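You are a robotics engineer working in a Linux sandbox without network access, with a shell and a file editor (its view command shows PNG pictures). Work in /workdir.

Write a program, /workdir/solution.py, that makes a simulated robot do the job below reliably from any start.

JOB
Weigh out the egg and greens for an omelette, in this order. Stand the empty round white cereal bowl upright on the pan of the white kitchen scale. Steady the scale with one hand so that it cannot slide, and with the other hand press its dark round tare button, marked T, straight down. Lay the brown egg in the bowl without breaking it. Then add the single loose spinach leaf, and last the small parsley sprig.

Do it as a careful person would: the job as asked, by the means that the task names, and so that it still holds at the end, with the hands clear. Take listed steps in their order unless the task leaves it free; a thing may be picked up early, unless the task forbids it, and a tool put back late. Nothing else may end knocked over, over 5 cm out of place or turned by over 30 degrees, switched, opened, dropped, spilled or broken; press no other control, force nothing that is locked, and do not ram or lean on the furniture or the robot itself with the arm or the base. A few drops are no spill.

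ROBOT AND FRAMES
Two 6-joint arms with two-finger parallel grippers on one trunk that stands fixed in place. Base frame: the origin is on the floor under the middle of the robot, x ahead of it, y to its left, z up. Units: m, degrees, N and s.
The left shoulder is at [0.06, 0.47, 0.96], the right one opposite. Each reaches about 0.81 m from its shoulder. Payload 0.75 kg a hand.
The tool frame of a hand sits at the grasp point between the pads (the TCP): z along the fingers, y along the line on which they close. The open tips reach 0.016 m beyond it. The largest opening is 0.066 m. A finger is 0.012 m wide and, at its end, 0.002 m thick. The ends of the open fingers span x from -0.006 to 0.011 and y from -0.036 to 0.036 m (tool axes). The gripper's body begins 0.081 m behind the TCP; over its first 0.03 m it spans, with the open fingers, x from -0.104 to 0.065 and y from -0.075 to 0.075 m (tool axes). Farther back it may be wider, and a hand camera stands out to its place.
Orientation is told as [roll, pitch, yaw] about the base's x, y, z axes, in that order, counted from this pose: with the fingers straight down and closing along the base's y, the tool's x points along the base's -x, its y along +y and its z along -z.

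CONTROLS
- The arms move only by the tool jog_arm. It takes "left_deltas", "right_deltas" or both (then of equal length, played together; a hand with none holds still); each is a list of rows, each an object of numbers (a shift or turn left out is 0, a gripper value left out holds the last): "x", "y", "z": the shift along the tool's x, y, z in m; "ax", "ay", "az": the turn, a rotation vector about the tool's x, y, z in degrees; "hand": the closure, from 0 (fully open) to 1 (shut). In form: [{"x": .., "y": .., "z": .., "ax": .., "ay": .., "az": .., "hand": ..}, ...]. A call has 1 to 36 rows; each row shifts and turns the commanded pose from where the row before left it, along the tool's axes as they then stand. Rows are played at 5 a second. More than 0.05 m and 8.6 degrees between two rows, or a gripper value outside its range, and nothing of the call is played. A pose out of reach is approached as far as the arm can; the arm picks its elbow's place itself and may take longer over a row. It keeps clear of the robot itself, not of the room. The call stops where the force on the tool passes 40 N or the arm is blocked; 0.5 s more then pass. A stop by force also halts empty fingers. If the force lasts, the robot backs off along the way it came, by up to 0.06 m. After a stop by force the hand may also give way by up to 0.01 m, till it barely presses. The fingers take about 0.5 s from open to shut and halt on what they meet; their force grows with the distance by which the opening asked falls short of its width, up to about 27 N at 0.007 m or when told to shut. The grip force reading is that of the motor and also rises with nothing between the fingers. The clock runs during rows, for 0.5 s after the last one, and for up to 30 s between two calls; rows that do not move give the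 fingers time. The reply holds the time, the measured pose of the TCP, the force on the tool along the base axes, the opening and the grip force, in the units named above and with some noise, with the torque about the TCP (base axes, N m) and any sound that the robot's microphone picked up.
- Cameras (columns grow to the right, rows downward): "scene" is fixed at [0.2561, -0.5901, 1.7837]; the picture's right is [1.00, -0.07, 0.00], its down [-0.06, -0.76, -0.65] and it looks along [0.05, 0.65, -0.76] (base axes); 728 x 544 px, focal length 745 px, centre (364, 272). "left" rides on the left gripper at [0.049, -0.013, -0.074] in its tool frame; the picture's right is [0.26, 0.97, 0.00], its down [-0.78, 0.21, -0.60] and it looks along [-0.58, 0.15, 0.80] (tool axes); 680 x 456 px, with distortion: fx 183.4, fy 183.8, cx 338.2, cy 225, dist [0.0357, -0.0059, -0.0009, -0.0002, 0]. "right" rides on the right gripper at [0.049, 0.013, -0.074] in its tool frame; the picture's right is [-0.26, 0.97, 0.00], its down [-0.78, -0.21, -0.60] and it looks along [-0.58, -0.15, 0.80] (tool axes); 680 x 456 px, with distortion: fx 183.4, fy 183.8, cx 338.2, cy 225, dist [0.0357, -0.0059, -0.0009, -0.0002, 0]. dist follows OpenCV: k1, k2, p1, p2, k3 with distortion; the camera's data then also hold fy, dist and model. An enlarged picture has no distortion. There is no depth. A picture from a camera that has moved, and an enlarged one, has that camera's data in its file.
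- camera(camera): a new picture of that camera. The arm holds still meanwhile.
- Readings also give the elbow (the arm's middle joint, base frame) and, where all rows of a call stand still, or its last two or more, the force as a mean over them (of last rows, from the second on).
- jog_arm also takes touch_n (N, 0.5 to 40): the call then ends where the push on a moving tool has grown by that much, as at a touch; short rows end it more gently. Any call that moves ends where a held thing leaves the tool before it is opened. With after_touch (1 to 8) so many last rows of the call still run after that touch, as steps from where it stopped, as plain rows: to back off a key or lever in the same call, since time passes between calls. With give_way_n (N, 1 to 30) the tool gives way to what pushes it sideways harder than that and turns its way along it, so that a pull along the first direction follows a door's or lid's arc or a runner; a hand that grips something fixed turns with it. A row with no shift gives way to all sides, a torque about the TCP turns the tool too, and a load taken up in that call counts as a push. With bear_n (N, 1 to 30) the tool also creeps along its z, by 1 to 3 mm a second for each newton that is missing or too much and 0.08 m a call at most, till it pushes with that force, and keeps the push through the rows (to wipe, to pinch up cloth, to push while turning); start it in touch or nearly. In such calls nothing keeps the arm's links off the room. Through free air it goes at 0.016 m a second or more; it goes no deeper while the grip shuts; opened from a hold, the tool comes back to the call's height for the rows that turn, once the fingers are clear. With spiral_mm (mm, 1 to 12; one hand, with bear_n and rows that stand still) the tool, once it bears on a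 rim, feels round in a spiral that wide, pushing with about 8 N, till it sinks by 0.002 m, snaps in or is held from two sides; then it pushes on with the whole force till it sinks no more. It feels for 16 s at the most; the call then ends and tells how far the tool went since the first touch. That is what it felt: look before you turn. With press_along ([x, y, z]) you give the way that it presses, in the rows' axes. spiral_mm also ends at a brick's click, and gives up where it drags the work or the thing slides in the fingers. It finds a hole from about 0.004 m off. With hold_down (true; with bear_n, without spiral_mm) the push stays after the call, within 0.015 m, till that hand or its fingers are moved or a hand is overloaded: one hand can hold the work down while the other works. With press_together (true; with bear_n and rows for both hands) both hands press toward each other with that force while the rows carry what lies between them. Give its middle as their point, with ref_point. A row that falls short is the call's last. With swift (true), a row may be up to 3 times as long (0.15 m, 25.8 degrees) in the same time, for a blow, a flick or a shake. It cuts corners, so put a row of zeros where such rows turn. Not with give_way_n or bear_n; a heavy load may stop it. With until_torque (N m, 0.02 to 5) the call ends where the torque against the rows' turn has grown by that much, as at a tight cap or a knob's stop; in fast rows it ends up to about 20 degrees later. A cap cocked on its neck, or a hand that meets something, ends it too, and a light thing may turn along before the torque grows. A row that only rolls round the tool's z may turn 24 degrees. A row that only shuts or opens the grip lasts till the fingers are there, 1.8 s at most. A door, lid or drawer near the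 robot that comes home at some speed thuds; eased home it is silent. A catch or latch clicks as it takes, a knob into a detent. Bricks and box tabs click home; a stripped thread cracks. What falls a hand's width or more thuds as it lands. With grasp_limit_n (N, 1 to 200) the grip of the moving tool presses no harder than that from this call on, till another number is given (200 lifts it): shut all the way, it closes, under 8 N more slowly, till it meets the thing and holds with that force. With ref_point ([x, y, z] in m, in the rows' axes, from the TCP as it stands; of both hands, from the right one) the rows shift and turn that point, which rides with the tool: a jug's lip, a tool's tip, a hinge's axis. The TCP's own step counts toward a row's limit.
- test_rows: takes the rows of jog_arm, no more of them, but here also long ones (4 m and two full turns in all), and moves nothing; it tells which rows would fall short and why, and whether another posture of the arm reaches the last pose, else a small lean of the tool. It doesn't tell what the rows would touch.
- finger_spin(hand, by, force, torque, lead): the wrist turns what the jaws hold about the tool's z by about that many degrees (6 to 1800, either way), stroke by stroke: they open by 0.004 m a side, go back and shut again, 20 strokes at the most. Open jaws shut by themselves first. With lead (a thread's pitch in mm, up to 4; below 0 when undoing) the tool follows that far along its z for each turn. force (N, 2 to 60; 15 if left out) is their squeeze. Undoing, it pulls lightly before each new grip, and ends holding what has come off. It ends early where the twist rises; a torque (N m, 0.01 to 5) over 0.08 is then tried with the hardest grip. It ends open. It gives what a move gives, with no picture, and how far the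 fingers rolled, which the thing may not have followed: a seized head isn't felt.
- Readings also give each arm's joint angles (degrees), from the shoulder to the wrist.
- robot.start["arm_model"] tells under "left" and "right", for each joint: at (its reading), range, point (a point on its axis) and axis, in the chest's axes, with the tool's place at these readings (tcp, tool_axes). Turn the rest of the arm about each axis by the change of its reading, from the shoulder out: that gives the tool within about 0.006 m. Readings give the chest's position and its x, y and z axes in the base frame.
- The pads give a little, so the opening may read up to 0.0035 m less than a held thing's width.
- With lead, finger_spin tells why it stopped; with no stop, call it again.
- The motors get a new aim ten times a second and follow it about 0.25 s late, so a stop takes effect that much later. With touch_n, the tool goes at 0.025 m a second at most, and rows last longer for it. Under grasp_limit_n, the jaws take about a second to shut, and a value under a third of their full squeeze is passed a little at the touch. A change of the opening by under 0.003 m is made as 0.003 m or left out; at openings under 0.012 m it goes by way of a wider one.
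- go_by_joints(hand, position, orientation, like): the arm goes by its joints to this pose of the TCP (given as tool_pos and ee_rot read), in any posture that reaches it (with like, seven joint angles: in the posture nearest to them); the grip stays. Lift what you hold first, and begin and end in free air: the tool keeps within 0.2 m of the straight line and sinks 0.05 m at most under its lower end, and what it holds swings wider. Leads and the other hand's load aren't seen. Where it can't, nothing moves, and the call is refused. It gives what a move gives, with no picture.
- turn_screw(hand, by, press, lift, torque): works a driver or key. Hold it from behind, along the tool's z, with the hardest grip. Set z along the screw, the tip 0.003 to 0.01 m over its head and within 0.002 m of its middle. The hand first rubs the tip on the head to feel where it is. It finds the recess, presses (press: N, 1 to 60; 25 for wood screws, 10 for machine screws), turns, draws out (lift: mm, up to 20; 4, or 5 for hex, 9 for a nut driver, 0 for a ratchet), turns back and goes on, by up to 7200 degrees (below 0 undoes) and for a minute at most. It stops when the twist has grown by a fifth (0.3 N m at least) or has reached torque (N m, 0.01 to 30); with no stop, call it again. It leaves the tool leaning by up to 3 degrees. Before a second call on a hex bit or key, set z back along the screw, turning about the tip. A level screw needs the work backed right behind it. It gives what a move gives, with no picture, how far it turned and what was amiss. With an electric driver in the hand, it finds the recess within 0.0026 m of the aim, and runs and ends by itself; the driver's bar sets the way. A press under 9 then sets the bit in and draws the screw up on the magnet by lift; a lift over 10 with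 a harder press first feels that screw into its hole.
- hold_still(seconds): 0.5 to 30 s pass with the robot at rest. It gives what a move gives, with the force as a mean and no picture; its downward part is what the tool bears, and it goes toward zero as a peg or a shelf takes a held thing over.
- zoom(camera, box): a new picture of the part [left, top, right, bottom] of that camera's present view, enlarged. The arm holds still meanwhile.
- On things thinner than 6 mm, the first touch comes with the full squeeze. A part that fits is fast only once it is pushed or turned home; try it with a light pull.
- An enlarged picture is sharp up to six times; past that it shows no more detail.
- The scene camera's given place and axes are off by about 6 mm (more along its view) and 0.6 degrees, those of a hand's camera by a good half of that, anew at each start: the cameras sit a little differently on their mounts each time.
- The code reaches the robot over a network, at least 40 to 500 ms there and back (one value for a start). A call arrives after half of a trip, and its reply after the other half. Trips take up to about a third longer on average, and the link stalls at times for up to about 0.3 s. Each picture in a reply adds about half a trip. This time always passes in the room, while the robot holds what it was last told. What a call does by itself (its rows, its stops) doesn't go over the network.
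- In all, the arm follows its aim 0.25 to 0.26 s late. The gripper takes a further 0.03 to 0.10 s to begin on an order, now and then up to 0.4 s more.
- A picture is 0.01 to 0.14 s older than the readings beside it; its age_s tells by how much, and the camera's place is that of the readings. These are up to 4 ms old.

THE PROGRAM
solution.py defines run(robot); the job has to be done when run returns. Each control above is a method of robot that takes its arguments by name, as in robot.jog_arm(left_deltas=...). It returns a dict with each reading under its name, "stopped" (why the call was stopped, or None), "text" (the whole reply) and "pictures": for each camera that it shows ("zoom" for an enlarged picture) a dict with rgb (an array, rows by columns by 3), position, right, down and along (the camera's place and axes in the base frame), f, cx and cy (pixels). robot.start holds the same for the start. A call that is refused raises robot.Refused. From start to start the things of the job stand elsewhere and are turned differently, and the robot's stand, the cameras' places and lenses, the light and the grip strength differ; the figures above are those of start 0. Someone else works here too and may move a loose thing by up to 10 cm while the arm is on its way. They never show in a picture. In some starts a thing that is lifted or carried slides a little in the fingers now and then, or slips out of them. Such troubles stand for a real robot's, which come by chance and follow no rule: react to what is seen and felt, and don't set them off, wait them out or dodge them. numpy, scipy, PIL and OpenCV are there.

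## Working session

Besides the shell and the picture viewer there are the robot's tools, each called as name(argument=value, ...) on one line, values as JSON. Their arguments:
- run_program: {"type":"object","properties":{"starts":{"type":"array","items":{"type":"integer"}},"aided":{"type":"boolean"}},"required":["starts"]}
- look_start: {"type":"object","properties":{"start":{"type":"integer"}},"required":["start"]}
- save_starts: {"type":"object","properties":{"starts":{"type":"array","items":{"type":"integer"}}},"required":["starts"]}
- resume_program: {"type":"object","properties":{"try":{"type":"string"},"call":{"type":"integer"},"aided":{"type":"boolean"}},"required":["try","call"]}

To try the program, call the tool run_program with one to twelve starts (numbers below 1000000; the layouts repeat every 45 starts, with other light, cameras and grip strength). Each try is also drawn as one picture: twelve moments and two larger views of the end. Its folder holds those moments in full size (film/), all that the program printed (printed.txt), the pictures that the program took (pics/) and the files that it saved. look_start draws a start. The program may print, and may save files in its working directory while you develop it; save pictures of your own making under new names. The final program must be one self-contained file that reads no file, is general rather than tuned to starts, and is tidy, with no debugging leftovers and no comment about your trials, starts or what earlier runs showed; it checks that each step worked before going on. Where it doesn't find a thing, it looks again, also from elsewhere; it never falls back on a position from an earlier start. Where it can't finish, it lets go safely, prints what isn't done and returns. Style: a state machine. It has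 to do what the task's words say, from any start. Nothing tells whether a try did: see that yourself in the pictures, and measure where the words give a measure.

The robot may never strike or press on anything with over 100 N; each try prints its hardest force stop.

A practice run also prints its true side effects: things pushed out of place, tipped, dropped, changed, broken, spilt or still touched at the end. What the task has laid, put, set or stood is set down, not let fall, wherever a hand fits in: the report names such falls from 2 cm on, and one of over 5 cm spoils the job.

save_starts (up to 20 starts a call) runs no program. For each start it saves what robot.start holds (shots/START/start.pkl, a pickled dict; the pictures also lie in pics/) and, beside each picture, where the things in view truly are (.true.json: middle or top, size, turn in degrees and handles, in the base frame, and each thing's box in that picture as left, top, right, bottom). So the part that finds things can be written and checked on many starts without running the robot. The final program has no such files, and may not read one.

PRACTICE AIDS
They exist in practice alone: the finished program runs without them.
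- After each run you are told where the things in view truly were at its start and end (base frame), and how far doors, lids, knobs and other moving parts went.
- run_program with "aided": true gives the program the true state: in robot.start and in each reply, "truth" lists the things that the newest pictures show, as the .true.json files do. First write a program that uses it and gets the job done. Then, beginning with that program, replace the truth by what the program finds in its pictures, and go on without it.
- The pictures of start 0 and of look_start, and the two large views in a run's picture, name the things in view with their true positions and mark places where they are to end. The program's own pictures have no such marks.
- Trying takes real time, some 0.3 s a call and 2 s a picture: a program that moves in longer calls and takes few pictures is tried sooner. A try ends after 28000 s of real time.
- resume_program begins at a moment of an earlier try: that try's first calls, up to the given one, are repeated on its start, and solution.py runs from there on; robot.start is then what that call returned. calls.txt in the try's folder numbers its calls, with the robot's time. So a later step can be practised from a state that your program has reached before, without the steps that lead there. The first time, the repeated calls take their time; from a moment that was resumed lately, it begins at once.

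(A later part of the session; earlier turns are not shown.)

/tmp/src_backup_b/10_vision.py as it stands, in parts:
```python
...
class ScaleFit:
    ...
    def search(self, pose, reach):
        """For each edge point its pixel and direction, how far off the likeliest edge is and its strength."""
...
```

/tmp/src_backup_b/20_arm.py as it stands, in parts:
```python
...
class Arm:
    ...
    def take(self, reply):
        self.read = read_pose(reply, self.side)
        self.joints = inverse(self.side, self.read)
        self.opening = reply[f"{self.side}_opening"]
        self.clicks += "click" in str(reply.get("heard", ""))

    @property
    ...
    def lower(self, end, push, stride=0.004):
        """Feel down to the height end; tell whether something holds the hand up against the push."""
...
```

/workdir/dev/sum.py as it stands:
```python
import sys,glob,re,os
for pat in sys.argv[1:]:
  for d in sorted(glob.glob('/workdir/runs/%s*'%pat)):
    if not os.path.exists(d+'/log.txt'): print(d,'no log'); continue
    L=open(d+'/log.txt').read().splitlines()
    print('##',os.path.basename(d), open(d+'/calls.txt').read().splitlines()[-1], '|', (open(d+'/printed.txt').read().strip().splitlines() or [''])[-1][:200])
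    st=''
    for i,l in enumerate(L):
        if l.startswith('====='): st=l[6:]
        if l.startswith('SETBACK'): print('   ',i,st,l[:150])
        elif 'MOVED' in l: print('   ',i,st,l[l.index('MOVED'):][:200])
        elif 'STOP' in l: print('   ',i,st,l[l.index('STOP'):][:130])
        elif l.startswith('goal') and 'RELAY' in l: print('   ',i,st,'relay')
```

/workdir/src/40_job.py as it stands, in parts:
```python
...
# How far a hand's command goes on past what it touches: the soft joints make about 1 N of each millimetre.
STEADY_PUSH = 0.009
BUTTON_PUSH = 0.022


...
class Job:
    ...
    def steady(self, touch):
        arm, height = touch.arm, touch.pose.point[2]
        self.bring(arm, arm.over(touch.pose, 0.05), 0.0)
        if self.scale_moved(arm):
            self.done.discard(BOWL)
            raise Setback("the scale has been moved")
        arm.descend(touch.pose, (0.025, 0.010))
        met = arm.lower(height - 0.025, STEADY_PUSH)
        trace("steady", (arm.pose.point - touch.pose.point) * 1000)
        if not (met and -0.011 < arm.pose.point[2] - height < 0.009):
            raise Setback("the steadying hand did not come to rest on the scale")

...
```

```bash
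cd /workdir && cat > dev/steady.py <<'EOF'
import sys,glob,re,numpy as np
for pat in sys.argv[1:]:
  for d in sorted(glob.glob('/workdir/runs/%s*'%pat)):
    try: L=[l for l in open(d+'/log.txt').read().splitlines() if 'miss [' not in l]
    except: continue
    for i,l in enumerate(L):
        if l.startswith('steady'):
            zs=[];j=i-1;F=[]
            while L[j].startswith('  jog'):
                m=re.match(r'  jog \w+ \S+ (\d+) \[\s*(\S+)\s+(\S+)\s+(\S+?)\s*\] L (\S+) F (\S+) (\S+)',L[j]); zs.append(float(m[4])); F.append((float(m[5]),float(m[6]),float(m[7]))); j-=1
            zs=zs[::-1]
            o=[];zz=[];k=i+1
            while k<len(L) and not L[k].startswith(('pressed','SETBACK')):
                m=re.search(r'other z (\S+) Fz (\S+)',L[k])
                if m: o.append(float(m[2])); zz.append(float(m[1]))
                k+=1
            print(d[-11:],'L%.3f'%F[0][0],'dz',' '.join('%4.1f'%(1000*(a-b)) for a,b in zip(zs[-5:],zs[-4:])),'| res %4.1f'%float(re.findall(r'[-\d.]+',l)[-1]),'Fmax %2.0f'%max(f[1] for f in F[:3]),'Fz %4.1f'%np.mean(o) if o else '', 'creep %.1f'%(1000*np.ptp(zz)) if zz else '')
EOF
python3 dev/steady.py 027 028 030
```

```text
027_start11 L0.580 dz  0.5  0.0 -0.1  0.2 | res  3.4 Fmax 27 Fz  9.8 creep 0.1
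027_start14 L0.507 dz  0.0  0.1  0.0 -0.1 | res -2.7 Fmax 22 Fz 13.1 creep 0.1
/027_start3 L0.459 dz  1.3  0.2  0.2  0.2 | res -1.2 Fmax 20 Fz 13.3 creep 0.1
027_start46 L0.496 dz  0.0  0.4 -0.2  0.2 | res -0.9 Fmax 21 Fz 16.3 creep 0.1
027_start47 L0.497 dz  3.0  0.1  0.1  0.1 | res -4.9 Fmax 18 Fz 12.9 creep 0.3
027_start49 L0.423 dz  3.3 -0.2  0.1 -0.1 | res -2.0 Fmax 20 Fz 11.9 creep 0.1
027_start50 L0.519 dz  0.0  0.3  0.1  0.0 | res -5.7 Fmax 16 Fz 12.6 creep 0.1
027_start51 L0.565 dz  2.7  0.2  0.0  0.0 | res  0.7 Fmax 21 Fz  8.4 creep 0.2
027_start52 L0.529 dz  2.0  5.3  0.2  0.0 | res  1.6 Fmax 22 Fz  8.9 creep 0.3
027_start53 L0.530 dz  3.5  0.2  0.2  0.3 | res -4.8 Fmax 20 Fz  8.8 creep 0.1
027_start54 L0.472 dz  0.7  0.0  0.2  0.1 | res -4.6 Fmax 14 Fz 10.2 creep 0.1
028_start56 L0.578 dz  0.1  0.0  0.1  0.1 | res  3.0 Fmax 28 Fz  9.7 creep 0.1
028_start57 L0.502 dz  0.5 -0.1  0.2  0.1 | res -0.5 Fmax 23 Fz 12.3 creep 0.1
028_start58 L0.407 dz  1.5  0.2  0.1  0.1 | res  0.0 Fmax 25 Fz 16.4 creep 0.1
028_start59 L0.486 dz  0.8  0.1 -0.2  0.0 | res -4.2 Fmax 19 Fz 12.4 creep 0.3
028_start60 L0.478 dz  2.9  1.7  0.3  0.1 | res -5.3 Fmax 18 Fz  8.5 creep 0.2
028_start61 L0.539 dz  3.8  0.1  0.0  0.2 | res  0.9 Fmax 21 Fz 13.9 creep 0.1
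028_start62 L0.364 dz  4.0  0.9  0.1  0.0 | res -2.9 Fmax 20 Fz 15.1 creep 0.1
028_start63 L0.497 dz  0.9  0.0  0.3  0.1 | res -0.9 Fmax 21 Fz  9.5 creep 0.1
028_start64 L0.536 dz  2.5  1.2  0.1  0.0 | res -1.1 Fmax 23 Fz  8.5 creep 0.1
028_start65 L0.525 dz  2.7  0.0  0.1 -0.2 | res  3.7 Fmax 17 Fz  8.8 creep 0.5
028_start66 L0.508 dz  0.8  0.0  0.0 -0.1 | res -2.5 Fmax 21 Fz 12.9 creep 0.1
028_start67 L0.485 dz  3.2  0.1  0.1  0.1 | res -2.4 Fmax 20 Fz 11.7 creep 0.1
030_start68 L0.542 dz  0.8  0.2  0.0  0.1 | res -0.1 Fmax 16 Fz  9.9 creep 0.1
030_start69 L0.475 dz  5.3  0.7  0.1  0.0 | res -3.0 Fmax 17 Fz 10.2 creep 0.1
030_start70 L0.441 dz  3.6  1.7  0.1  0.1 | res  1.1 Fmax 18 Fz 11.3 creep 0.3
030_start71 L0.561 dz  0.1  0.0  0.0  0.0 | res  0.3 Fmax 26 Fz 10.7 creep 0.2
030_start72 L0.446 dz  1.0  0.2  0.1  0.1 | res -1.4 Fmax 19 Fz 12.2 creep 0.1
030_start73 L0.484 dz  5.4  1.5 -0.1  0.0 | res  0.3 Fmax 14 Fz 10.6 creep 0.4
030_start74 L0.564 dz  2.0  0.0  0.0  0.3 | res -0.9 Fmax 20 Fz  8.1 creep 0.2
030_start75 L0.555 dz  1.4  3.7  0.1 -0.2 | res  3.1 Fmax 25 Fz  6.8 creep 0.0
030_start75 L0.575 dz  0.4  0.1  0.1  0.4 | res  2.0 Fmax 21 Fz 11.7 creep 0.1
030_start77 L0.420 dz  2.6  0.1  0.1  0.1 | res -0.0 Fmax 22 Fz 13.4 creep 0.1
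030_start78 L0.566 dz 24.0  0.1  1.0  0.1 | res  1.8 Fmax  9 Fz  6.7 creep 0.3
030_start79 L0.566 dz  2.9  0.5 -0.1  0.0 | res  2.6 Fmax 23 Fz  9.5 creep 0.3
```

```bash
cd /workdir && python3 - <<'EOF'
p='src/20_arm.py'
t=open(p).read()
t=t.replace('''        self.opening = reply[f"{self.side}_opening"]
''','''        self.opening = reply[f"{self.side}_opening"]
        self.borne = reply[f"{self.side}_wrist_force"][2]
''')
open(p,'w').write(t)
p='src/40_job.py'
t=open(p).read()
t=t.replace('''STEADY_PUSH = 0.009
BUTTON_PUSH = 0.022
''','''TOUCH_PUSH = 0.009
HARDEST_PUSH = 0.022
STEADY_FORCE = 14.0
''')
old='''        met = arm.lower(height - 0.025, STEADY_PUSH)
'''
new='''        met = arm.lower(height - 0.025, TOUCH_PUSH)
        while met and arm.borne < STEADY_FORCE and arm.push < HARDEST_PUSH - 0.004:
            met = arm.lower(height - 0.04, arm.push + 0.002, 0.003)
'''
assert old in t
t=t.replace(old,new).replace('STEADY_PUSH','TOUCH_PUSH').replace('BUTTON_PUSH','HARDEST_PUSH')
open(p,'w').write(t)
EOF
python3 build.py
```

```text
built 1931 lines
```

run_program(starts=[80,81,82,83,84,85,86,87,88,89,90,98], aided=true)

```text
start 80: the program ran to its end; ended at 244 s after 157 calls; force stops 0; side effects: none; picture: runs/031_start80/film.png
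truly, at the start (base frame, m): cereal bowl middle [0.43, 0.2, 0.934], turned -90.0 degrees; kitchen scale pan top [0.341, -0.028, 0.918], turned 94.0 degrees; kitchen scale middle [0.359, -0.027, 0.909], turned 94.0 degrees; kitchen scale tare button middle [0.44, 0.034, 0.919], slid to -0.0 (shut 0.0, open 0.002); egg middle [0.504, -0.264, 0.919], turned 80.0 degrees; spinach leaf middle [0.381, -0.199, 0.904], turned 54.0 degrees; parsley sprig middle [0.282, 0.182, 0.921], turned 121.0 degrees; top right island drawer middle [0.477, 0.02, 0.779], slid to 0.0 (shut 0.0, open 0.475)
truly, at the end (base frame, m): cereal bowl middle [0.351, -0.033, 0.952], turned -110.0 degrees; kitchen scale pan top [0.341, -0.029, 0.918], turned 95.0 degrees; kitchen scale middle [0.359, -0.027, 0.909], turned 95.0 degrees; kitchen scale tare button middle [0.44, 0.035, 0.919], slid to -0.0 (shut 0.0, open 0.002); egg middle [0.35, -0.034, 0.945], turned 142.0 degrees; spinach leaf middle [0.366, -0.06, 0.941], turned 29.0 degrees; parsley sprig middle [0.312, -0.022, 0.972], turned -171.0 degrees; china garlic spoon middle [0.585, 0.645, 0.916], turned -59.0 degrees; square dinner plate middle [0.659, 0.452, 0.914], turned -83.0 degrees; china salt spoon middle [0.636, 0.669, 0.916], turned -57.0 degrees
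truly, parts that move: kitchen scale tare button slides from 0 (shut) to 2 (open) mm: -0 at the start, -0 to 2 on the way, -0 at the end; top right island drawer slides from 0 (shut) to 475 (open) mm: 0 at the start, 0 to 0 on the way, 0 at the end; second right island drawer slides from 0 (shut) to 475 (open) mm: 0 at the start, 0 to 0 on the way, 0 at the end; dial turns from 0 (shut) to 355 (open) degrees: 0 at the start, 0 to 0 on the way, 0 at the end; third right island drawer slides from 0 (shut) to 475 (open) mm: 0 at the start, 0 to 0 on the way, 0 at the end
All done.

start 81: the program ran to its end; ended at 375 s after 223 calls; force stops 0; side effects: none; picture: runs/031_start81/film.png
truly, at the start (base frame, m): cereal bowl middle [0.49, 0.176, 0.934], turned 103.0 degrees; kitchen scale pan top [0.606, -0.13, 0.918], turned -102.0 degrees; kitchen scale middle [0.588, -0.126, 0.909], turned -102.0 degrees; kitchen scale tare button middle [0.492, -0.162, 0.919], slid to -0.0 (shut 0.0, open 0.002); egg middle [0.586, -0.251, 0.919], turned -172.0 degrees; spinach leaf middle [0.456, -0.322, 0.904], turned -43.0 degrees; parsley sprig middle [0.373, -0.014, 0.921], turned 74.0 degrees
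truly, at the end (base frame, m): cereal bowl middle [0.6, -0.131, 0.952], turned 61.0 degrees; kitchen scale pan top [0.606, -0.13, 0.918], turned -102.0 degrees; kitchen scale middle [0.588, -0.126, 0.909], turned -102.0 degrees; egg middle [0.607, -0.123, 0.945], turned 134.0 degrees; spinach leaf middle [0.605, -0.159, 0.938], turned 21.0 degrees; parsley sprig middle [0.578, -0.09, 0.985], turned 67.0 degrees
truly, parts that move: kitchen scale tare button slides from 0 (shut) to 2 (open) mm: -0 at the start, -0 to 2 on the way, -0 at the end; top right island drawer slides from 0 (shut) to 475 (open) mm: 0 at the start, 0 to 0 on the way, 0 at the end; second right island drawer slides from 0 (shut) to 475 (open) mm: 0 at the start, 0 to 0 on the way, 0 at the end; dial turns from 0 (shut) to 355 (open) degrees: 0 at the start, 0 to 0 on the way, 0 at the end; third right island drawer slides from 0 (shut) to 475 (open) mm: 0 at the start, 0 to 0 on the way, 0 at the end
All done.

start 82: the program ran to its end; ended at 255 s after 160 calls; force stops 0; side effects: none; picture: runs/031_start82/film.png
truly, at the start (base frame, m): cereal bowl middle [0.419, 0.251, 0.934], turned 94.0 degrees; kitchen scale pan top [0.476, -0.044, 0.918], turned -90.0 degrees; kitchen scale middle [0.458, -0.044, 0.909], turned -90.0 degrees; kitchen scale tare button middle [0.372, -0.099, 0.919], slid to -0.0 (shut 0.0, open 0.002); egg middle [0.47, -0.216, 0.919], turned -116.0 degrees; spinach leaf middle [0.257, -0.156, 0.904], turned 132.0 degrees; parsley sprig middle [0.27, 0.266, 0.921], turned 72.0 degrees; top right island drawer middle [0.477, 0.02, 0.779], slid to 0.0 (shut 0.0, open 0.475)
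truly, at the end (base frame, m): cereal bowl middle [0.473, -0.053, 0.952], turned 75.0 degrees; kitchen scale pan top [0.476, -0.044, 0.918], turned -90.0 degrees; kitchen scale middle [0.458, -0.044, 0.909], turned -90.0 degrees; kitchen scale tare button middle [0.372, -0.099, 0.919], slid to -0.0 (shut 0.0, open 0.002); egg middle [0.476, -0.051, 0.945], turned -52.0 degrees; spinach leaf middle [0.447, -0.051, 0.946], turned 97.0 degrees; parsley sprig middle [0.464, -0.063, 0.962], turned 94.0 degrees; china garlic spoon middle [0.585, 0.645, 0.916], turned -59.0 degrees; square dinner plate middle [0.659, 0.452, 0.914], turned -83.0 degrees; china salt spoon middle [0.636, 0.669, 0.916], turned -57.0 degrees
truly, parts that move: kitchen scale tare button slides from 0 (shut) to 2 (open) mm: -0 at the start, -0 to 2 on the way, -0 at the end; top right island drawer slides from 0 (shut) to 475 (open) mm: 0 at the start, 0 to 0 on the way, 0 at the end; second right island drawer slides from 0 (shut) to 475 (open) mm: 0 at the start, 0 to 0 on the way, 0 at the end; dial turns from 0 (shut) to 355 (open) degrees: 0 at the start, 0 to 0 on the way, 0 at the end
All done.

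start 83: the program ran to its end; ended at 279 s after 182 calls; force stops 0; side effects: none; picture: runs/031_start83/film.png
truly, at the start (base frame, m): cereal bowl middle [0.474, 0.174, 0.934], turned 176.0 degrees; kitchen scale pan top [0.383, -0.102, 0.918], turned -180.0 degrees; kitchen scale middle [0.383, -0.084, 0.909], turned -180.0 degrees; kitchen scale tare button middle [0.328, 0.002, 0.919], slid to -0.0 (shut 0.0, open 0.002); egg middle [0.496, -0.305, 0.919], turned 132.0 degrees; spinach leaf middle [0.368, -0.314, 0.904], turned -82.0 degrees; parsley sprig middle [0.337, 0.107, 0.921], turned -74.0 degrees
truly, at the end (base frame, m): cereal bowl middle [0.385, -0.106, 0.952], turned 148.0 degrees; kitchen scale pan top [0.383, -0.102, 0.918], turned -180.0 degrees; kitchen scale middle [0.383, -0.084, 0.909], turned -180.0 degrees; kitchen scale tare button middle [0.328, 0.002, 0.919], slid to -0.0 (shut 0.0, open 0.002); egg middle [0.398, -0.116, 0.945], turned 132.0 degrees; spinach leaf middle [0.366, -0.101, 0.943], turned -107.0 degrees; parsley sprig middle [0.363, -0.105, 0.971], turned -140.0 degrees; china garlic spoon middle [0.635, 0.595, 0.916], turned -59.0 degrees
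truly, parts that move: kitchen scale tare button slides from 0 (shut) to 2 (open) mm: -0 at the start, -0 to 2 on the way, -0 at the end; top right island drawer slides from 0 (shut) to 475 (open) mm: 0 at the start, 0 to 0 on the way, 0 at the end; second right island drawer slides from 0 (shut) to 475 (open) mm: 0 at the start, 0 to 0 on the way, 0 at the end
While taring the scale: the scale does not show zero.
All done.

start 84: the program ran to its end; ended at 321 s after 192 calls; force stops 1, the hardest at 40 N; side effects: none; picture: runs/031_start84/film.png
truly, at the start (base frame, m): cereal bowl middle [0.48, 0.25, 0.934], turned -90.0 degrees; kitchen scale pan top [0.548, -0.031, 0.918], turned -91.0 degrees; kitchen scale middle [0.53, -0.031, 0.909], turned -91.0 degrees; kitchen scale tare button middle [0.443, -0.084, 0.919], slid to -0.0 (shut 0.0, open 0.002); egg middle [0.463, -0.16, 0.919], turned -74.0 degrees; spinach leaf middle [0.346, -0.103, 0.904], turned 42.0 degrees; parsley sprig middle [0.332, 0.259, 0.921], turned 83.0 degrees
truly, at the end (base frame, m): cereal bowl middle [0.548, -0.037, 0.952], turned -119.0 degrees; kitchen scale pan top [0.548, -0.031, 0.918], turned -91.0 degrees; kitchen scale middle [0.53, -0.031, 0.909], turned -91.0 degrees; kitchen scale tare button middle [0.443, -0.084, 0.919], slid to -0.0 (shut 0.0, open 0.002); egg middle [0.564, -0.018, 0.947], turned 138.0 degrees; spinach leaf middle [0.531, -0.039, 0.946], turned 82.0 degrees; parsley sprig middle [0.53, -0.044, 0.968], turned 82.0 degrees
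truly, parts that move: kitchen scale tare button slides from 0 (shut) to 2 (open) mm: -0 at the start, -0 to 2 on the way, -0 at the end; top right island drawer slides from 0 (shut) to 475 (open) mm: 0 at the start, 0 to 0 on the way, 0 at the end; second right island drawer slides from 0 (shut) to 475 (open) mm: 0 at the start, 0 to 0 on the way, 0 at the end; dial turns from 0 (shut) to 355 (open) degrees: 0 at the start, 0 to 0 on the way, 0 at the end; third right island drawer slides from 0 (shut) to 475 (open) mm: 0 at the start, 0 to 0 on the way, 0 at the end
While standing the bowl on the scale: it is no longer where it was.
While adding the spinach leaf: the right arm was stopped in row 4 (right hand): the force on the tool passed its limit at 40 N (the readings are from after the stop).
All done.

start 85: the program ran to its end; ended at 275 s after 170 calls; force stops 0; side effects: none; picture: runs/031_start85/film.png
truly, at the start (base frame, m): cereal bowl middle [0.43, 0.2, 0.934], turned -90.0 degrees; kitchen scale pan top [0.457, -0.043, 0.918], turned 177.0 degrees; kitchen scale middle [0.458, -0.025, 0.909], turned 177.0 degrees; kitchen scale tare button middle [0.407, 0.064, 0.919], slid to -0.0 (shut 0.0, open 0.002); egg middle [0.439, -0.176, 0.919], turned -174.0 degrees; spinach leaf middle [0.312, -0.194, 0.904], turned -143.0 degrees; parsley sprig middle [0.269, 0.106, 0.921], turned 66.0 degrees; top right island drawer middle [0.477, 0.02, 0.779], slid to 0.0 (shut 0.0, open 0.475)
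truly, at the end (base frame, m): cereal bowl middle [0.465, -0.047, 0.952], turned -103.0 degrees; kitchen scale pan top [0.457, -0.043, 0.918], turned 177.0 degrees; kitchen scale middle [0.458, -0.025, 0.909], turned 177.0 degrees; kitchen scale tare button middle [0.407, 0.064, 0.919], slid to -0.0 (shut 0.0, open 0.002); egg middle [0.471, -0.042, 0.945], turned 129.0 degrees; spinach leaf middle [0.448, -0.063, 0.957], turned -135.0 degrees; parsley sprig middle [0.462, -0.074, 0.981], turned -34.0 degrees; china garlic spoon middle [0.585, 0.645, 0.916], turned -59.0 degrees; square dinner plate middle [0.659, 0.452, 0.914], turned -83.0 degrees; china salt spoon middle [0.636, 0.669, 0.916], turned -57.0 degrees
truly, parts that move: kitchen scale tare button slides from 0 (shut) to 2 (open) mm: -0 at the start, -0 to 2 on the way, -0 at the end; top right island drawer slides from 0 (shut) to 475 (open) mm: 0 at the start, 0 to 0 on the way, 0 at the end; dial turns from 0 (shut) to 355 (open) degrees: 0 at the start, 0 to 0 on the way, 0 at the end; second right island drawer slides from 0 (shut) to 475 (open) mm: 0 at the start, 0 to 0 on the way, 0 at the end; third right island drawer slides from 0 (shut) to 475 (open) mm: 0 at the start, 0 to 0 on the way, 0 at the end
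All done.

start 86: the program ran to its end; ended at 349 s after 185 calls; force stops 0; side effects: none; picture: runs/031_start86/film.png
truly, at the start (base frame, m): cereal bowl middle [0.32, 0.293, 0.934], turned -173.0 degrees; kitchen scale pan top [0.466, 0.016, 0.918], turned 78.0 degrees; kitchen scale middle [0.484, 0.012, 0.909], turned 78.0 degrees; kitchen scale tare button middle [0.58, 0.048, 0.919], slid to -0.0 (shut 0.0, open 0.002); egg middle [0.526, -0.206, 0.919], turned 168.0 degrees; spinach leaf middle [0.271, -0.178, 0.904], turned 117.0 degrees; parsley sprig middle [0.273, 0.038, 0.921], turned -77.0 degrees; top right island drawer middle [0.477, 0.02, 0.779], slid to 0.0 (shut 0.0, open 0.475)
truly, at the end (base frame, m): cereal bowl middle [0.463, 0.007, 0.952], turned 171.0 degrees; kitchen scale pan top [0.466, 0.016, 0.918], turned 78.0 degrees; kitchen scale middle [0.484, 0.012, 0.909], turned 78.0 degrees; kitchen scale tare button middle [0.58, 0.048, 0.919], slid to -0.0 (shut 0.0, open 0.002); egg middle [0.465, 0.013, 0.945], turned 138.0 degrees; spinach leaf middle [0.442, -0.014, 0.96], turned 54.0 degrees; parsley sprig middle [0.43, 0.012, 0.977], turned -147.0 degrees; china garlic spoon middle [0.585, 0.645, 0.916], turned -59.0 degrees; square dinner plate middle [0.659, 0.453, 0.914], turned -83.0 degrees; china salt spoon middle [0.635, 0.669, 0.916], turned -57.0 degrees
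truly, parts that move: kitchen scale tare button slides from 0 (shut) to 2 (open) mm: -0 at the start, -0 to 2 on the way, -0 at the end; top right island drawer slides from 0 (shut) to 475 (open) mm: 0 at the start, 0 to 0 on the way, 0 at the end; dial turns from 0 (shut) to 355 (open) degrees: 0 at the start, 0 to 0 on the way, 0 at the end; second right island drawer slides from 0 (shut) to 475 (open) mm: 0 at the start, 0 to 0 on the way, 0 at the end
While taring the scale: something is in the fingers' way.
All done.

start 87: the program ran to its end; ended at 381 s after 221 calls; force stops 0; side effects: none; picture: runs/031_start87/film.png
truly, at the start (base frame, m): cereal bowl middle [0.43, 0.25, 0.934], turned -90.0 degrees; kitchen scale pan top [0.511, 0.067, 0.918], turned -86.0 degrees; kitchen scale middle [0.493, 0.066, 0.909], turned -86.0 degrees; kitchen scale tare button middle [0.412, 0.004, 0.919], slid to -0.0 (shut 0.0, open 0.002); egg middle [0.519, -0.212, 0.919], turned 102.0 degrees; spinach leaf middle [0.316, -0.177, 0.904], turned -75.0 degrees; parsley sprig middle [0.274, 0.235, 0.921], turned 9.0 degrees; top right island drawer middle [0.477, 0.07, 0.779], slid to 0.0 (shut 0.0, open 0.475)
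truly, at the end (base frame, m): cereal bowl middle [0.518, 0.068, 0.952], turned -100.0 degrees; kitchen scale pan top [0.511, 0.067, 0.918], turned -85.0 degrees; kitchen scale middle [0.493, 0.066, 0.909], turned -85.0 degrees; kitchen scale tare button middle [0.412, 0.004, 0.919], slid to -0.0 (shut 0.0, open 0.002); egg middle [0.523, 0.061, 0.945], turned 55.0 degrees; spinach leaf middle [0.52, 0.089, 0.946], turned 3.0 degrees; parsley sprig middle [0.53, 0.049, 0.985], turned 15.0 degrees; square dinner plate middle [0.659, 0.503, 0.914], turned -83.0 degrees; china garlic spoon middle [0.585, 0.695, 0.916], turned -59.0 degrees
truly, parts that move: kitchen scale tare button slides from 0 (shut) to 2 (open) mm: -0 at the start, -0 to 2 on the way, -0 at the end; top right island drawer slides from 0 (shut) to 475 (open) mm: 0 at the start, 0 to 0 on the way, 0 at the end; dial turns from 0 (shut) to 355 (open) degrees: 0 at the start, 0 to 0 on the way, 0 at the end; second right island drawer slides from 0 (shut) to 475 (open) mm: 0 at the start, 0 to 0 on the way, 0 at the end; third right island drawer slides from 0 (shut) to 475 (open) mm: 0 at the start, 0 to 0 on the way, 0 at the end
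All done.

start 88: the program ran to its end; ended at 241 s after 160 calls; force stops 0; side effects: none; picture: runs/031_start88/film.png
truly, at the start (base frame, m): cereal bowl middle [0.456, 0.245, 0.934], turned 178.0 degrees; kitchen scale pan top [0.518, -0.06, 0.918], turned -90.0 degrees; kitchen scale middle [0.5, -0.06, 0.909], turned -90.0 degrees; kitchen scale tare button middle [0.414, -0.115, 0.919], slid to -0.0 (shut 0.0, open 0.002); egg middle [0.56, -0.31, 0.919], turned 73.0 degrees; spinach leaf middle [0.323, -0.266, 0.904], turned -25.0 degrees; parsley sprig middle [0.396, 0.084, 0.921], turned 90.0 degrees
truly, at the end (base frame, m): cereal bowl middle [0.507, -0.055, 0.952], turned 160.0 degrees; kitchen scale pan top [0.518, -0.06, 0.918], turned -90.0 degrees; kitchen scale middle [0.5, -0.06, 0.909], turned -90.0 degrees; kitchen scale tare button middle [0.414, -0.115, 0.919], slid to -0.0 (shut 0.0, open 0.002); egg middle [0.516, -0.052, 0.945], turned 131.0 degrees; spinach leaf middle [0.484, -0.069, 0.957], turned 47.0 degrees; parsley sprig middle [0.531, -0.065, 0.97], turned 34.0 degrees; china garlic spoon middle [0.635, 0.595, 0.916], turned -59.0 degrees
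truly, parts that move: kitchen scale tare button slides from 0 (shut) to 2 (open) mm: -0 at the start, -0 to 2 on the way, -0 at the end; top right island drawer slides from 0 (shut) to 475 (open) mm: 0 at the start, 0 to 0 on the way, 0 at the end; second right island drawer slides from 0 (shut) to 475 (open) mm: 0 at the start, 0 to 0 on the way, 0 at the end; dial turns from 0 (shut) to 355 (open) degrees: 0 at the start, 0 to 0 on the way, 0 at the end
All done.

start 89: the program ran to its end; ended at 286 s after 152 calls; force stops 0; side effects: none; picture: runs/031_start89/film.png
truly, at the start (base frame, m): cereal bowl middle [0.48, 0.25, 0.934], turned -90.0 degrees; kitchen scale pan top [0.478, 0.004, 0.918], turned 101.0 degrees; kitchen scale middle [0.496, 0.007, 0.909], turned 101.0 degrees; kitchen scale tare button middle [0.57, 0.078, 0.919], slid to -0.0 (shut 0.0, open 0.002); egg middle [0.503, -0.2, 0.919], turned 45.0 degrees; spinach leaf middle [0.317, -0.133, 0.904], turned 113.0 degrees; parsley sprig middle [0.329, 0.22, 0.921], turned -44.0 degrees
truly, at the end (base frame, m): cereal bowl middle [0.476, -0.01, 0.952], turned -118.0 degrees; kitchen scale pan top [0.478, 0.004, 0.918], turned 101.0 degrees; kitchen scale middle [0.496, 0.007, 0.909], turned 101.0 degrees; kitchen scale tare button middle [0.57, 0.077, 0.919], slid to -0.0 (shut 0.0, open 0.002); egg middle [0.482, 0.005, 0.945], turned 90.0 degrees; spinach leaf middle [0.453, -0.021, 0.935], turned 131.0 degrees; parsley sprig middle [0.488, -0.033, 0.974], turned 144.0 degrees
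truly, parts that move: kitchen scale tare button slides from 0 (shut) to 2 (open) mm: -0 at the start, -0 to 2 on the way, -0 at the end; top right island drawer slides from 0 (shut) to 475 (open) mm: 0 at the start, 0 to 0 on the way, 0 at the end; dial turns from 0 (shut) to 355 (open) degrees: 0 at the start, 0 to 0 on the way, 0 at the end; second right island drawer slides from 0 (shut) to 475 (open) mm: 0 at the start, 0 to 0 on the way, 0 at the end; third right island drawer slides from 0 (shut) to 475 (open) mm: 0 at the start, 0 to 0 on the way, 0 at the end
While standing the bowl on the scale: it is no longer where it was.
While adding the spinach leaf: the right arm was stopped in row 17 (right hand): the held thing left the tool.
All done.

start 90: the program ran to its end; ended at 359 s after 222 calls; force stops 0; side effects: none; picture: runs/031_start90/film.png
truly, at the start (base frame, m): cereal bowl middle [0.43, 0.3, 0.934], turned -90.0 degrees; kitchen scale pan top [0.463, 0.106, 0.918], turned 87.0 degrees; kitchen scale middle [0.481, 0.105, 0.909], turned 87.0 degrees; kitchen scale tare button middle [0.57, 0.155, 0.919], slid to -0.0 (shut 0.0, open 0.002); egg middle [0.459, -0.195, 0.919], turned 72.0 degrees; spinach leaf middle [0.332, -0.091, 0.904], turned -164.0 degrees; parsley sprig middle [0.28, 0.333, 0.921], turned 66.0 degrees
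truly, at the end (base frame, m): cereal bowl middle [0.466, 0.101, 0.952], turned -110.0 degrees; kitchen scale pan top [0.463, 0.106, 0.918], turned 87.0 degrees; kitchen scale middle [0.481, 0.105, 0.909], turned 87.0 degrees; kitchen scale tare button middle [0.57, 0.155, 0.919], slid to -0.0 (shut 0.0, open 0.002); egg middle [0.469, 0.098, 0.945], turned 44.0 degrees; spinach leaf middle [0.434, 0.101, 0.94], turned 69.0 degrees; parsley sprig middle [0.447, 0.113, 0.98], turned 45.0 degrees; square dinner plate middle [0.659, 0.553, 0.914], turned -83.0 degrees; china garlic spoon middle [0.585, 0.745, 0.916], turned -59.0 degrees
truly, parts that move: kitchen scale tare button slides from 0 (shut) to 2 (open) mm: -0 at the start, -0 to 2 on the way, -0 at the end; top right island drawer slides from 0 (shut) to 475 (open) mm: 0 at the start, 0 to 0 on the way, 0 at the end; dial turns from 0 (shut) to 355 (open) degrees: 0 at the start, 0 to 0 on the way, 0 at the end; second right island drawer slides from 0 (shut) to 475 (open) mm: 0 at the start, 0 to 0 on the way, 0 at the end
All done.

start 98: the program ran to its end; ended at 233 s after 157 calls; force stops 0; side effects: none; picture: runs/031_start98/film.png
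truly, at the start (base frame, m): cereal bowl middle [0.312, 0.237, 0.934], turned 106.0 degrees; kitchen scale pan top [0.468, -0.06, 0.918], turned -90.0 degrees; kitchen scale middle [0.45, -0.06, 0.909], turned -90.0 degrees; kitchen scale tare button middle [0.364, -0.115, 0.919], slid to -0.0 (shut 0.0, open 0.002); egg middle [0.55, -0.242, 0.919], turned 147.0 degrees; spinach leaf middle [0.305, -0.309, 0.904], turned -173.0 degrees; parsley sprig middle [0.276, -0.023, 0.921], turned -85.0 degrees; top right island drawer middle [0.477, -0.03, 0.779], slid to 0.0 (shut 0.0, open 0.475)
truly, at the end (base frame, m): cereal bowl middle [0.48, -0.067, 0.952], turned 99.0 degrees; kitchen scale pan top [0.468, -0.06, 0.918], turned -90.0 degrees; kitchen scale middle [0.45, -0.06, 0.909], turned -90.0 degrees; kitchen scale tare button middle [0.364, -0.115, 0.919], slid to -0.0 (shut 0.0, open 0.002); egg middle [0.483, -0.064, 0.945], turned 131.0 degrees; spinach leaf middle [0.463, -0.085, 0.959], turned -129.0 degrees; parsley sprig middle [0.46, -0.098, 0.982], turned -75.0 degrees; china garlic spoon middle [0.585, 0.595, 0.916], turned -59.0 degrees; square dinner plate middle [0.659, 0.403, 0.914], turned -83.0 degrees; china salt spoon middle [0.635, 0.619, 0.916], turned -57.0 degrees
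truly, parts that move: kitchen scale tare button slides from 0 (shut) to 2 (open) mm: -0 at the start, -0 to 2 on the way, -0 at the end; top right island drawer slides from 0 (shut) to 475 (open) mm: 0 at the start, 0 to 0 on the way, 0 at the end; second right island drawer slides from 0 (shut) to 475 (open) mm: 0 at the start, 0 to 0 on the way, 0 at the end; dial turns from 0 (shut) to 355 (open) degrees: 0 at the start, 0 to 0 on the way, 0 at the end
All done.
```

```bash
cd /workdir && python3 dev/fin.py 031; python3 dev/steady.py 031; python3 dev/sum.py 031 | grep -v "PLACE parsley sprig MOVED" | cut -c1-170; grep -n "^text" runs/031_*/log.txt
```

```text
031_start80 egg r 1 | leaf c11.4 z41 r31 t134 | pars grasp 38 goal r c 6.7 lean 12 L0.538 z79 -> z72 r41 t 39
031_start81 egg r11 | leaf c11.3 z38 r28 t147 | pars grasp  0 goal r c11.1 lean 36 L0.581 z88 -> z85 r47 t 80
031_start82 egg r 4 | leaf c 9.3 z55 r22 t 30 | pars grasp  0 goal l c12.8 lean 42 L0.570 z87 -> z62 r13 t 19
031_start83 egg r 2 | leaf c11.2 z46 r26 t 67 | pars grasp  0 goal l c10.1 lean 36 L0.569 z76 -> z71 r22 t 34
031_start84 egg r24 | leaf c10.3 z47 r11 t 46 | pars grasp  0 goal l c14.7 lean 48 L0.574 z89 -> z68 r19 t 57
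031_start85 egg r 7 | leaf c 9.7 z57 r20 t 54 | pars grasp 17 goal r c 8.3 lean 18 L0.533 z80 -> z81 r27 t 24
031_start86 egg r 6 | leaf c11.5 z58 r23 t 34 | pars grasp  0 goal l c 8.3 lean 18 L0.575 z77 -> z77 r33 t 38
031_start87 egg r 9 | leaf c 9.9 z46 r21 t 67 | pars grasp  0 goal l c 7.8 lean 24 L0.557 z75 -> z85 r22 t 47
031_start88 egg r 8 | leaf c10.0 z57 r20 t 45 | pars grasp 22 goal r c 6.2 lean 24 L0.548 z80 -> z70 r26 t 35
031_start89 egg r16 | leaf c 8.8 z36 r25 t155 | pars grasp  0 goal l c 9.6 lean 36 L0.564 z76 -> z74 r26 t 86
031_start90 egg r 4 | leaf c10.3 z59 r24 t 62 | pars grasp  0 goal l c 6.6 lean 12 L0.514 z76 -> z80 r22 t 75
031_start98 egg r 4 | leaf c10.2 z59 r22 t 44 | pars grasp  0 goal r c 8.3 lean 12 L0.573 z79 -> z82 r37 t 30
[0.962   0.97075 0.9755  0.98125 0.9847  0.985  ]
031_start80 L0.457 dz  0.3  0.0  0.1 -0.2 | res -1.0 Fmax 21 Fz 16.4 creep 0.1
031_start81 L0.553 dz -0.1  0.2  0.1  0.1 | res -3.8 Fmax 22 Fz  8.6 creep 0.2
031_start82 L0.517 dz  0.1  0.1  0.0  0.1 | res -2.7 Fmax 22 Fz 15.6 creep 0.1
031_start83 L0.366 dz  4.2  1.4  0.1 -0.1 | res  2.0 Fmax 23 Fz 14.7 creep 0.0
031_start83 L0.438 dz  0.1  0.1  0.2  0.0 | res  2.4 Fmax 21 Fz 18.3 creep 0.1
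031_start84 L0.570 dz  0.1  0.0  0.0  0.1 | res -3.7 Fmax 28 Fz 12.1 creep 0.2
031_start85 L0.447 dz  0.1  0.0  0.1  0.0 | res  1.7 Fmax 27 Fz 17.3 creep 0.1
031_start86 L0.574 dz  0.0  0.0 -0.2  0.1 | res  1.4 Fmax 26 Fz 12.1 creep 0.2
031_start86 L0.560 dz  0.1 -0.1  0.1  0.0 | res  1.0 Fmax 25 Fz 15.9 creep 0.3
031_start87 L0.438 dz  0.0  0.2  0.4  0.0 | res -3.0 Fmax 25 Fz 15.6 creep 0.1
031_start88 L0.507 dz  0.1  0.1  0.0  0.0 | res -3.6 Fmax 25 Fz 18.4 creep 0.3
031_start89 L0.566 dz  2.7  0.1  0.0  0.1 | res  2.0 Fmax 21 Fz 13.8 creep 0.1
031_start90 L0.572 dz  0.0  0.0  0.0  0.1 | res -0.5 Fmax 20 Fz 12.0 creep 0.1
031_start98 L0.470 dz  0.0  0.1  0.0  0.0 | res -1.8 Fmax 25 Fz 16.3 creep 0.0
## 031_start80 157 244.3 s jog_arm | All done.
## 031_start81 223 375.1 s jog_arm | All done.
    106 PICK cereal bowl MOVED cereal bowl [0.442, 0.04, 0.934]->[0.508, 0.094, 0.934]
    409 PLACE spinach leaf MOVED spinach leaf [0.602, -0.156, 0.946]->[0.604, -0.159, 0.938]
    470 LOOK parsley sprig MOVED parsley sprig [0.595, -0.114, 1.07]->[0.578, -0.09, 0.985]
## 031_start82 160 254.5 s jog_arm | All done.
## 031_start83 182 279.1 s jog_arm | All done.
    149 TARE cereal bowl SETBACK the scale does not show zero
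## 031_start84 192 320.6 s jog_arm | All done.
    59 PICK cereal bowl SETBACK it is no longer where it was
    339 PLACE spinach leaf MOVED egg [0.562, -0.016, 0.947]->[0.565, -0.019, 0.948]
    340 PLACE spinach leaf STOP stopped in row 4 (right hand): the force on the tool passed its limit at 40 N (the readings are from after the stop); the com
    341 PLACE spinach leaf SETBACK the right arm was stopped in row 4 (right hand): the force on the tool passed its limit at 40 N (the readings are from after the stop)
## 031_start85 170 275.3 s jog_arm | All done.
## 031_start86 185 349.2 s jog_arm | All done.
    133 TARE cereal bowl SETBACK something is in the fingers' way
## 031_start87 221 381.3 s jog_arm | All done.
    125 TARE cereal bowl MOVED cereal bowl [0.516, 0.07, 0.955]->[0.518, 0.068, 0.952] other z 0.9337 Fz 15.4
    181 PLACE egg relay
    303 PLACE spinach leaf relay
    444 PLACE parsley sprig STOP stopped in row 1 (left hand): the held thing left the tool; the commanded pose is now the measured one | [0.534, 0.066, 0.987
## 031_start88 160 241.1 s jog_arm | All done.
## 031_start89 152 285.4 s jog_arm | All done.
    59 PICK cereal bowl SETBACK it is no longer where it was
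    63 LOOK cereal bowl MOVED cereal bowl [0.442, 0.293, 0.934]->[0.418, 0.319, 0.934]
    265 PLACE spinach leaf MOVED spinach leaf [0.317, -0.131, 0.94]->[0.453, -0.021, 0.936]
    266 PLACE spinach leaf SETBACK the right arm was stopped in row 17 (right hand): the held thing left the tool
## 031_start90 222 358.8 s jog_arm | All done.
    192 PLACE egg relay
    318 PLACE spinach leaf relay
## 031_start98 157 232.6 s jog_arm | All done.
runs/031_start80/log.txt:150:text 0.9781 0.0295
runs/031_start81/log.txt:277:text 0.4533 None
runs/031_start81/log.txt:283:text 0.9866 0.0290
runs/031_start82/log.txt:149:text 0.9559 0.0290
runs/031_start83/log.txt:149:text 1.0063 0.0510
runs/031_start83/log.txt:202:text 1.0040 0.0300
runs/031_start84/log.txt:227:text 0.7953 None
runs/031_start84/log.txt:233:text 0.9906 0.0290
runs/031_start85/log.txt:151:text 0.9431 0.0285
runs/031_start86/log.txt:200:text 0.9771 0.0295
runs/031_start87/log.txt:148:text 0.9616 0.0290
runs/031_start88/log.txt:154:text 0.9455 0.0290
runs/031_start89/log.txt:166:text 0.9990 0.0295
runs/031_start90/log.txt:157:text 0.9993 0.0295
runs/031_start98/log.txt:151:text 0.9531 0.0285
```

```bash
cd /workdir && awk '/===== TARE/{f=1} /===== LOOK egg/{f=0} f' runs/031_start83/log.txt | grep -v "miss \[" | sed 's/| \[.*tilt 0//' | cut -c1-170 | head -50; echo; awk '/===== TARE/{f=1} /SETBACK/{if(f){print;exit}} f' runs/031_start86/log.txt | sed 's/| \[.*tilt 0//' | cut -c1-170 | tail -14
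```

```text
===== TARE cereal bowl
tare left cost 4.0 lean 4 L 0.564 roll -0 at [ 0.3216 -0.0131  0.9374] open 0.000  right cost 4.0 lean 24 L 0.350 roll -118 at [ 0.3191 -0.198   0.9348] open 0.000 2
  jog right 74.8000 16 [ 0.3175 -0.1963  0.9879] L 0.363 F 7 6.9000 o 0.0000   
  look scene v012
scale (Scale(xy=array([ 0.3763, -0.0941]), angle=np.float64(1.592093099024579)), np.float32(0.7978209))
  jog right 76.9000 5 [ 0.3186 -0.1985  0.9588] L 0.363 F 13 -2.6000 o 0.0000   
  jog right 78.0000 3 [ 0.3203 -0.1961  0.9457] L 0.364 F 12 -1.9000 o 0.0000   
  jog right 78.8000 1 [ 0.3206 -0.196   0.9424] L 0.364 F 7 3.0000 o 0.0000   
  jog right 79.6000 1 [ 0.3207 -0.1958  0.9382] L 0.365 F 8 -0.3000 o 0.0000   
  jog right 80.3000 1 [ 0.3207 -0.1957  0.9368] L 0.365 F 12 2.6000 o 0.0000   
  jog right 81.1000 1 [ 0.3209 -0.1956  0.9367] L 0.365 F 16 6.5000 o 0.0000   
  jog right 81.8000 1 [ 0.3212 -0.1952  0.9368] L 0.366 F 23 15.1000 o 0.0000   
steady [2.1624 2.8026 1.968 ]
  jog left 86.6000 21 [ 0.3215 -0.0118  0.9886] L 0.564 F 23 -5.6000 o 0.0330    other z 0.9341 Fz 14.9
  look left v013
button [-1.4303  1.745 ]
  jog left 87.7000 2 [ 0.321  -0.013   0.9782] L 0.562 F 9 6.9000 o 0.0000    other z 0.9341 Fz 14.7
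  jog left 89.0000 4 [ 0.319  -0.0101  0.957 ] L 0.562 F 24 -5.3000 o 0.0000    other z 0.9341 Fz 15.0
  jog left 90.2000 3 [ 0.3222 -0.011   0.9469] L 0.562 F 12 1.3000 o 0.0000    other z 0.9341 Fz 14.6
  jog left 91.0000 1 [ 0.3229 -0.0109  0.9439] L 0.562 F 14 -1.3000 o 0.0000    other z 0.9341 Fz 14.3
  jog left 91.7000 1 [ 0.3229 -0.0107  0.943 ] L 0.562 F 5 4.4000 o 0.0000    other z 0.9341 Fz 14.6
  jog left 92.5000 1 [ 0.3236 -0.0112  0.9396] L 0.562 F 4 3.2000 o 0.0000    other z 0.9341 Fz 15.8
  jog left 93.4000 1 [ 0.3233 -0.011   0.936 ] L 0.562 F 17 -1.2000 o 0.0000    other z 0.9341 Fz 14.7
  jog left 94.2000 1 [ 0.3235 -0.0115  0.9356] L 0.562 F 11 9.1000 o 0.0000 click   other z 0.9341 Fz 14.8
  jog left 94.9000 1 [ 0.3236 -0.0117  0.9344] L 0.562 F 18 3.0000 o 0.0000    other z 0.9341 Fz 14.7
  jog left 95.7000 1 [ 0.3236 -0.0118  0.9343] L 0.562 F 23 4.3000 o 0.0000    other z 0.9341 Fz 13.7
  jog left 96.4000 1 [ 0.3237 -0.0119  0.9342] L 0.563 F 23 8.1000 o 0.0000    other z 0.9341 Fz 14.2
pressed True 0.0107 [ 3.6212 -0.528  -3.1225]
  jog left 98.6000 8 [ 0.3238 -0.0097  0.9981] L 0.563 F 9 -9.2000 o 0.0000    other z 0.9341 Fz 15.5
  jog left 99.8000 3 [ 0.3226 -0.0088  1.0192] L 0.562 F 26 6.0000 o 0.0000    other z 0.9341 Fz 15.9
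  jog right 102.1000 9 [ 0.3174 -0.1984  1.0277] L 0.366 F 10 1.0000 o 0.0000   
  jog left 106.9000 21 [0.3123 0.4726 1.147 ] L 0.467 F 14 7.6000 o 0.0000   
  jog right 112.1000 23 [ 0.3052 -0.4817  1.1496] L 0.466 F 12 -8.0000 o 0.0000   
  look scene v014
text 1.0063 0.0510
SETBACK the scale does not show zero
===== RECOVER cereal bowl
  jog left 113.2000 2 [0.3133 0.4691 1.1421] L 0.467 F 16 -11.7000 o 0.0000   
  jog right 114.1000 2 [ 0.3091 -0.4819  1.1509] L 0.470 F 15 -10.7000 o 0.0000   
===== NEXT cereal bowl
===== TARE cereal bowl
tare left cost 4.2 lean 4 L 0.564 roll -0 at [ 0.3216 -0.0131  0.9374] open 0.000  right cost 4.2 lean 32 L 0.420 roll -16 at [ 0.4352 -0.2004  0.9346] open 0.000 3
  jog right 119.4000 15 [ 0.4354 -0.201   0.983 ] L 0.434 F 6 5.8000 o 0.0000   
  look scene v015
scale (Scale(xy=array([ 0.3763, -0.094 ]), angle=np.float64(1.5916837683608653)), np.float32(0.7998671))
  jog right 121.1000 4 [ 0.4362 -0.2008  0.9578] L 0.434 F 12 -1.9000 o 0.0000   
  jog right 122.2000 3 [ 0.4358 -0.2011  0.9452] L 0.435 F 14 -2.0000 o 0.0000   
  jog right 123.0000 1 [ 0.4358 -0.2006  0.9427] L 0.435 F 7 3.0000 o 0.0000   
  jog right 123.8000 1 [ 0.4357 -0.2002  0.9382] L 0.436 F 10 0.3000 o 0.0000   
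  jog right 124.5000 1 [ 0.4357 -0.2001  0.9374] L 0.436 F 10 5.2000 o 0.0000   

  jog right 116.8000 1 [ 0.5677 -0.0725  0.9376] L 0.574 F 26 10.0000 o 0.0000   
  jog right 117.8000 1 [ 0.5682 -0.0721  0.9375] L 0.574 F 23 20.9000 o 0.0000   
steady [1.869  2.35   1.4131]
  jog left 124.2000 28 [0.5781 0.0449 0.9835] L 0.583 F 31 -5.2000 o 0.0330    other z 0.9313 Fz 11.8
     miss [ 0.14 -1.6   1.12 -0.17 -1.24  0.3 ] drag [0.08 0.5  0.29 0.36 0.45 0.1 ] [-1.  1.  0. -1. -1.  1.]
  look left v013
button [-2.5249  3.4291]
  jog left 126.0000 2 [0.5796 0.049  0.9637] L 0.579 F 36 3.6000 o 0.0000    other z 0.9313 Fz 11.1
     miss [-0.03 -1.46  0.52 -0.12  0.09  0.1 ] drag [0.08 0.94 0.29 0.36 0.45 0.1 ] [ 1. -1.  1. -1. -1.  1.]
  jog left 127.2000 2 [0.5763 0.0508 0.9536] L 0.576 F 34 2.4000 o 0.0000    other z 0.9315 Fz 12.0
     miss [-0.03  0.25 -1.37  0.16  0.7  -0.2 ] drag [0.08 0.94 0.29 0.36 0.45 0.1 ] [-0.7 -0.6  1.  -1.  -0.2  1. ]
  jog left 128.7000 3 [0.5762 0.0504 0.9544] L 0.578 F 31 -4.4000 o 0.0000    other z 0.9315 Fz 13.3
     miss [ 0.03  0.92 -0.01 -0.3  -0.56  0.13] drag [0.08 0.94 0.29 0.36 0.45 0.1 ] [-1.   1.  -1.   0.8  1.  -1. ]
SETBACK something is in the fingers' way
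```

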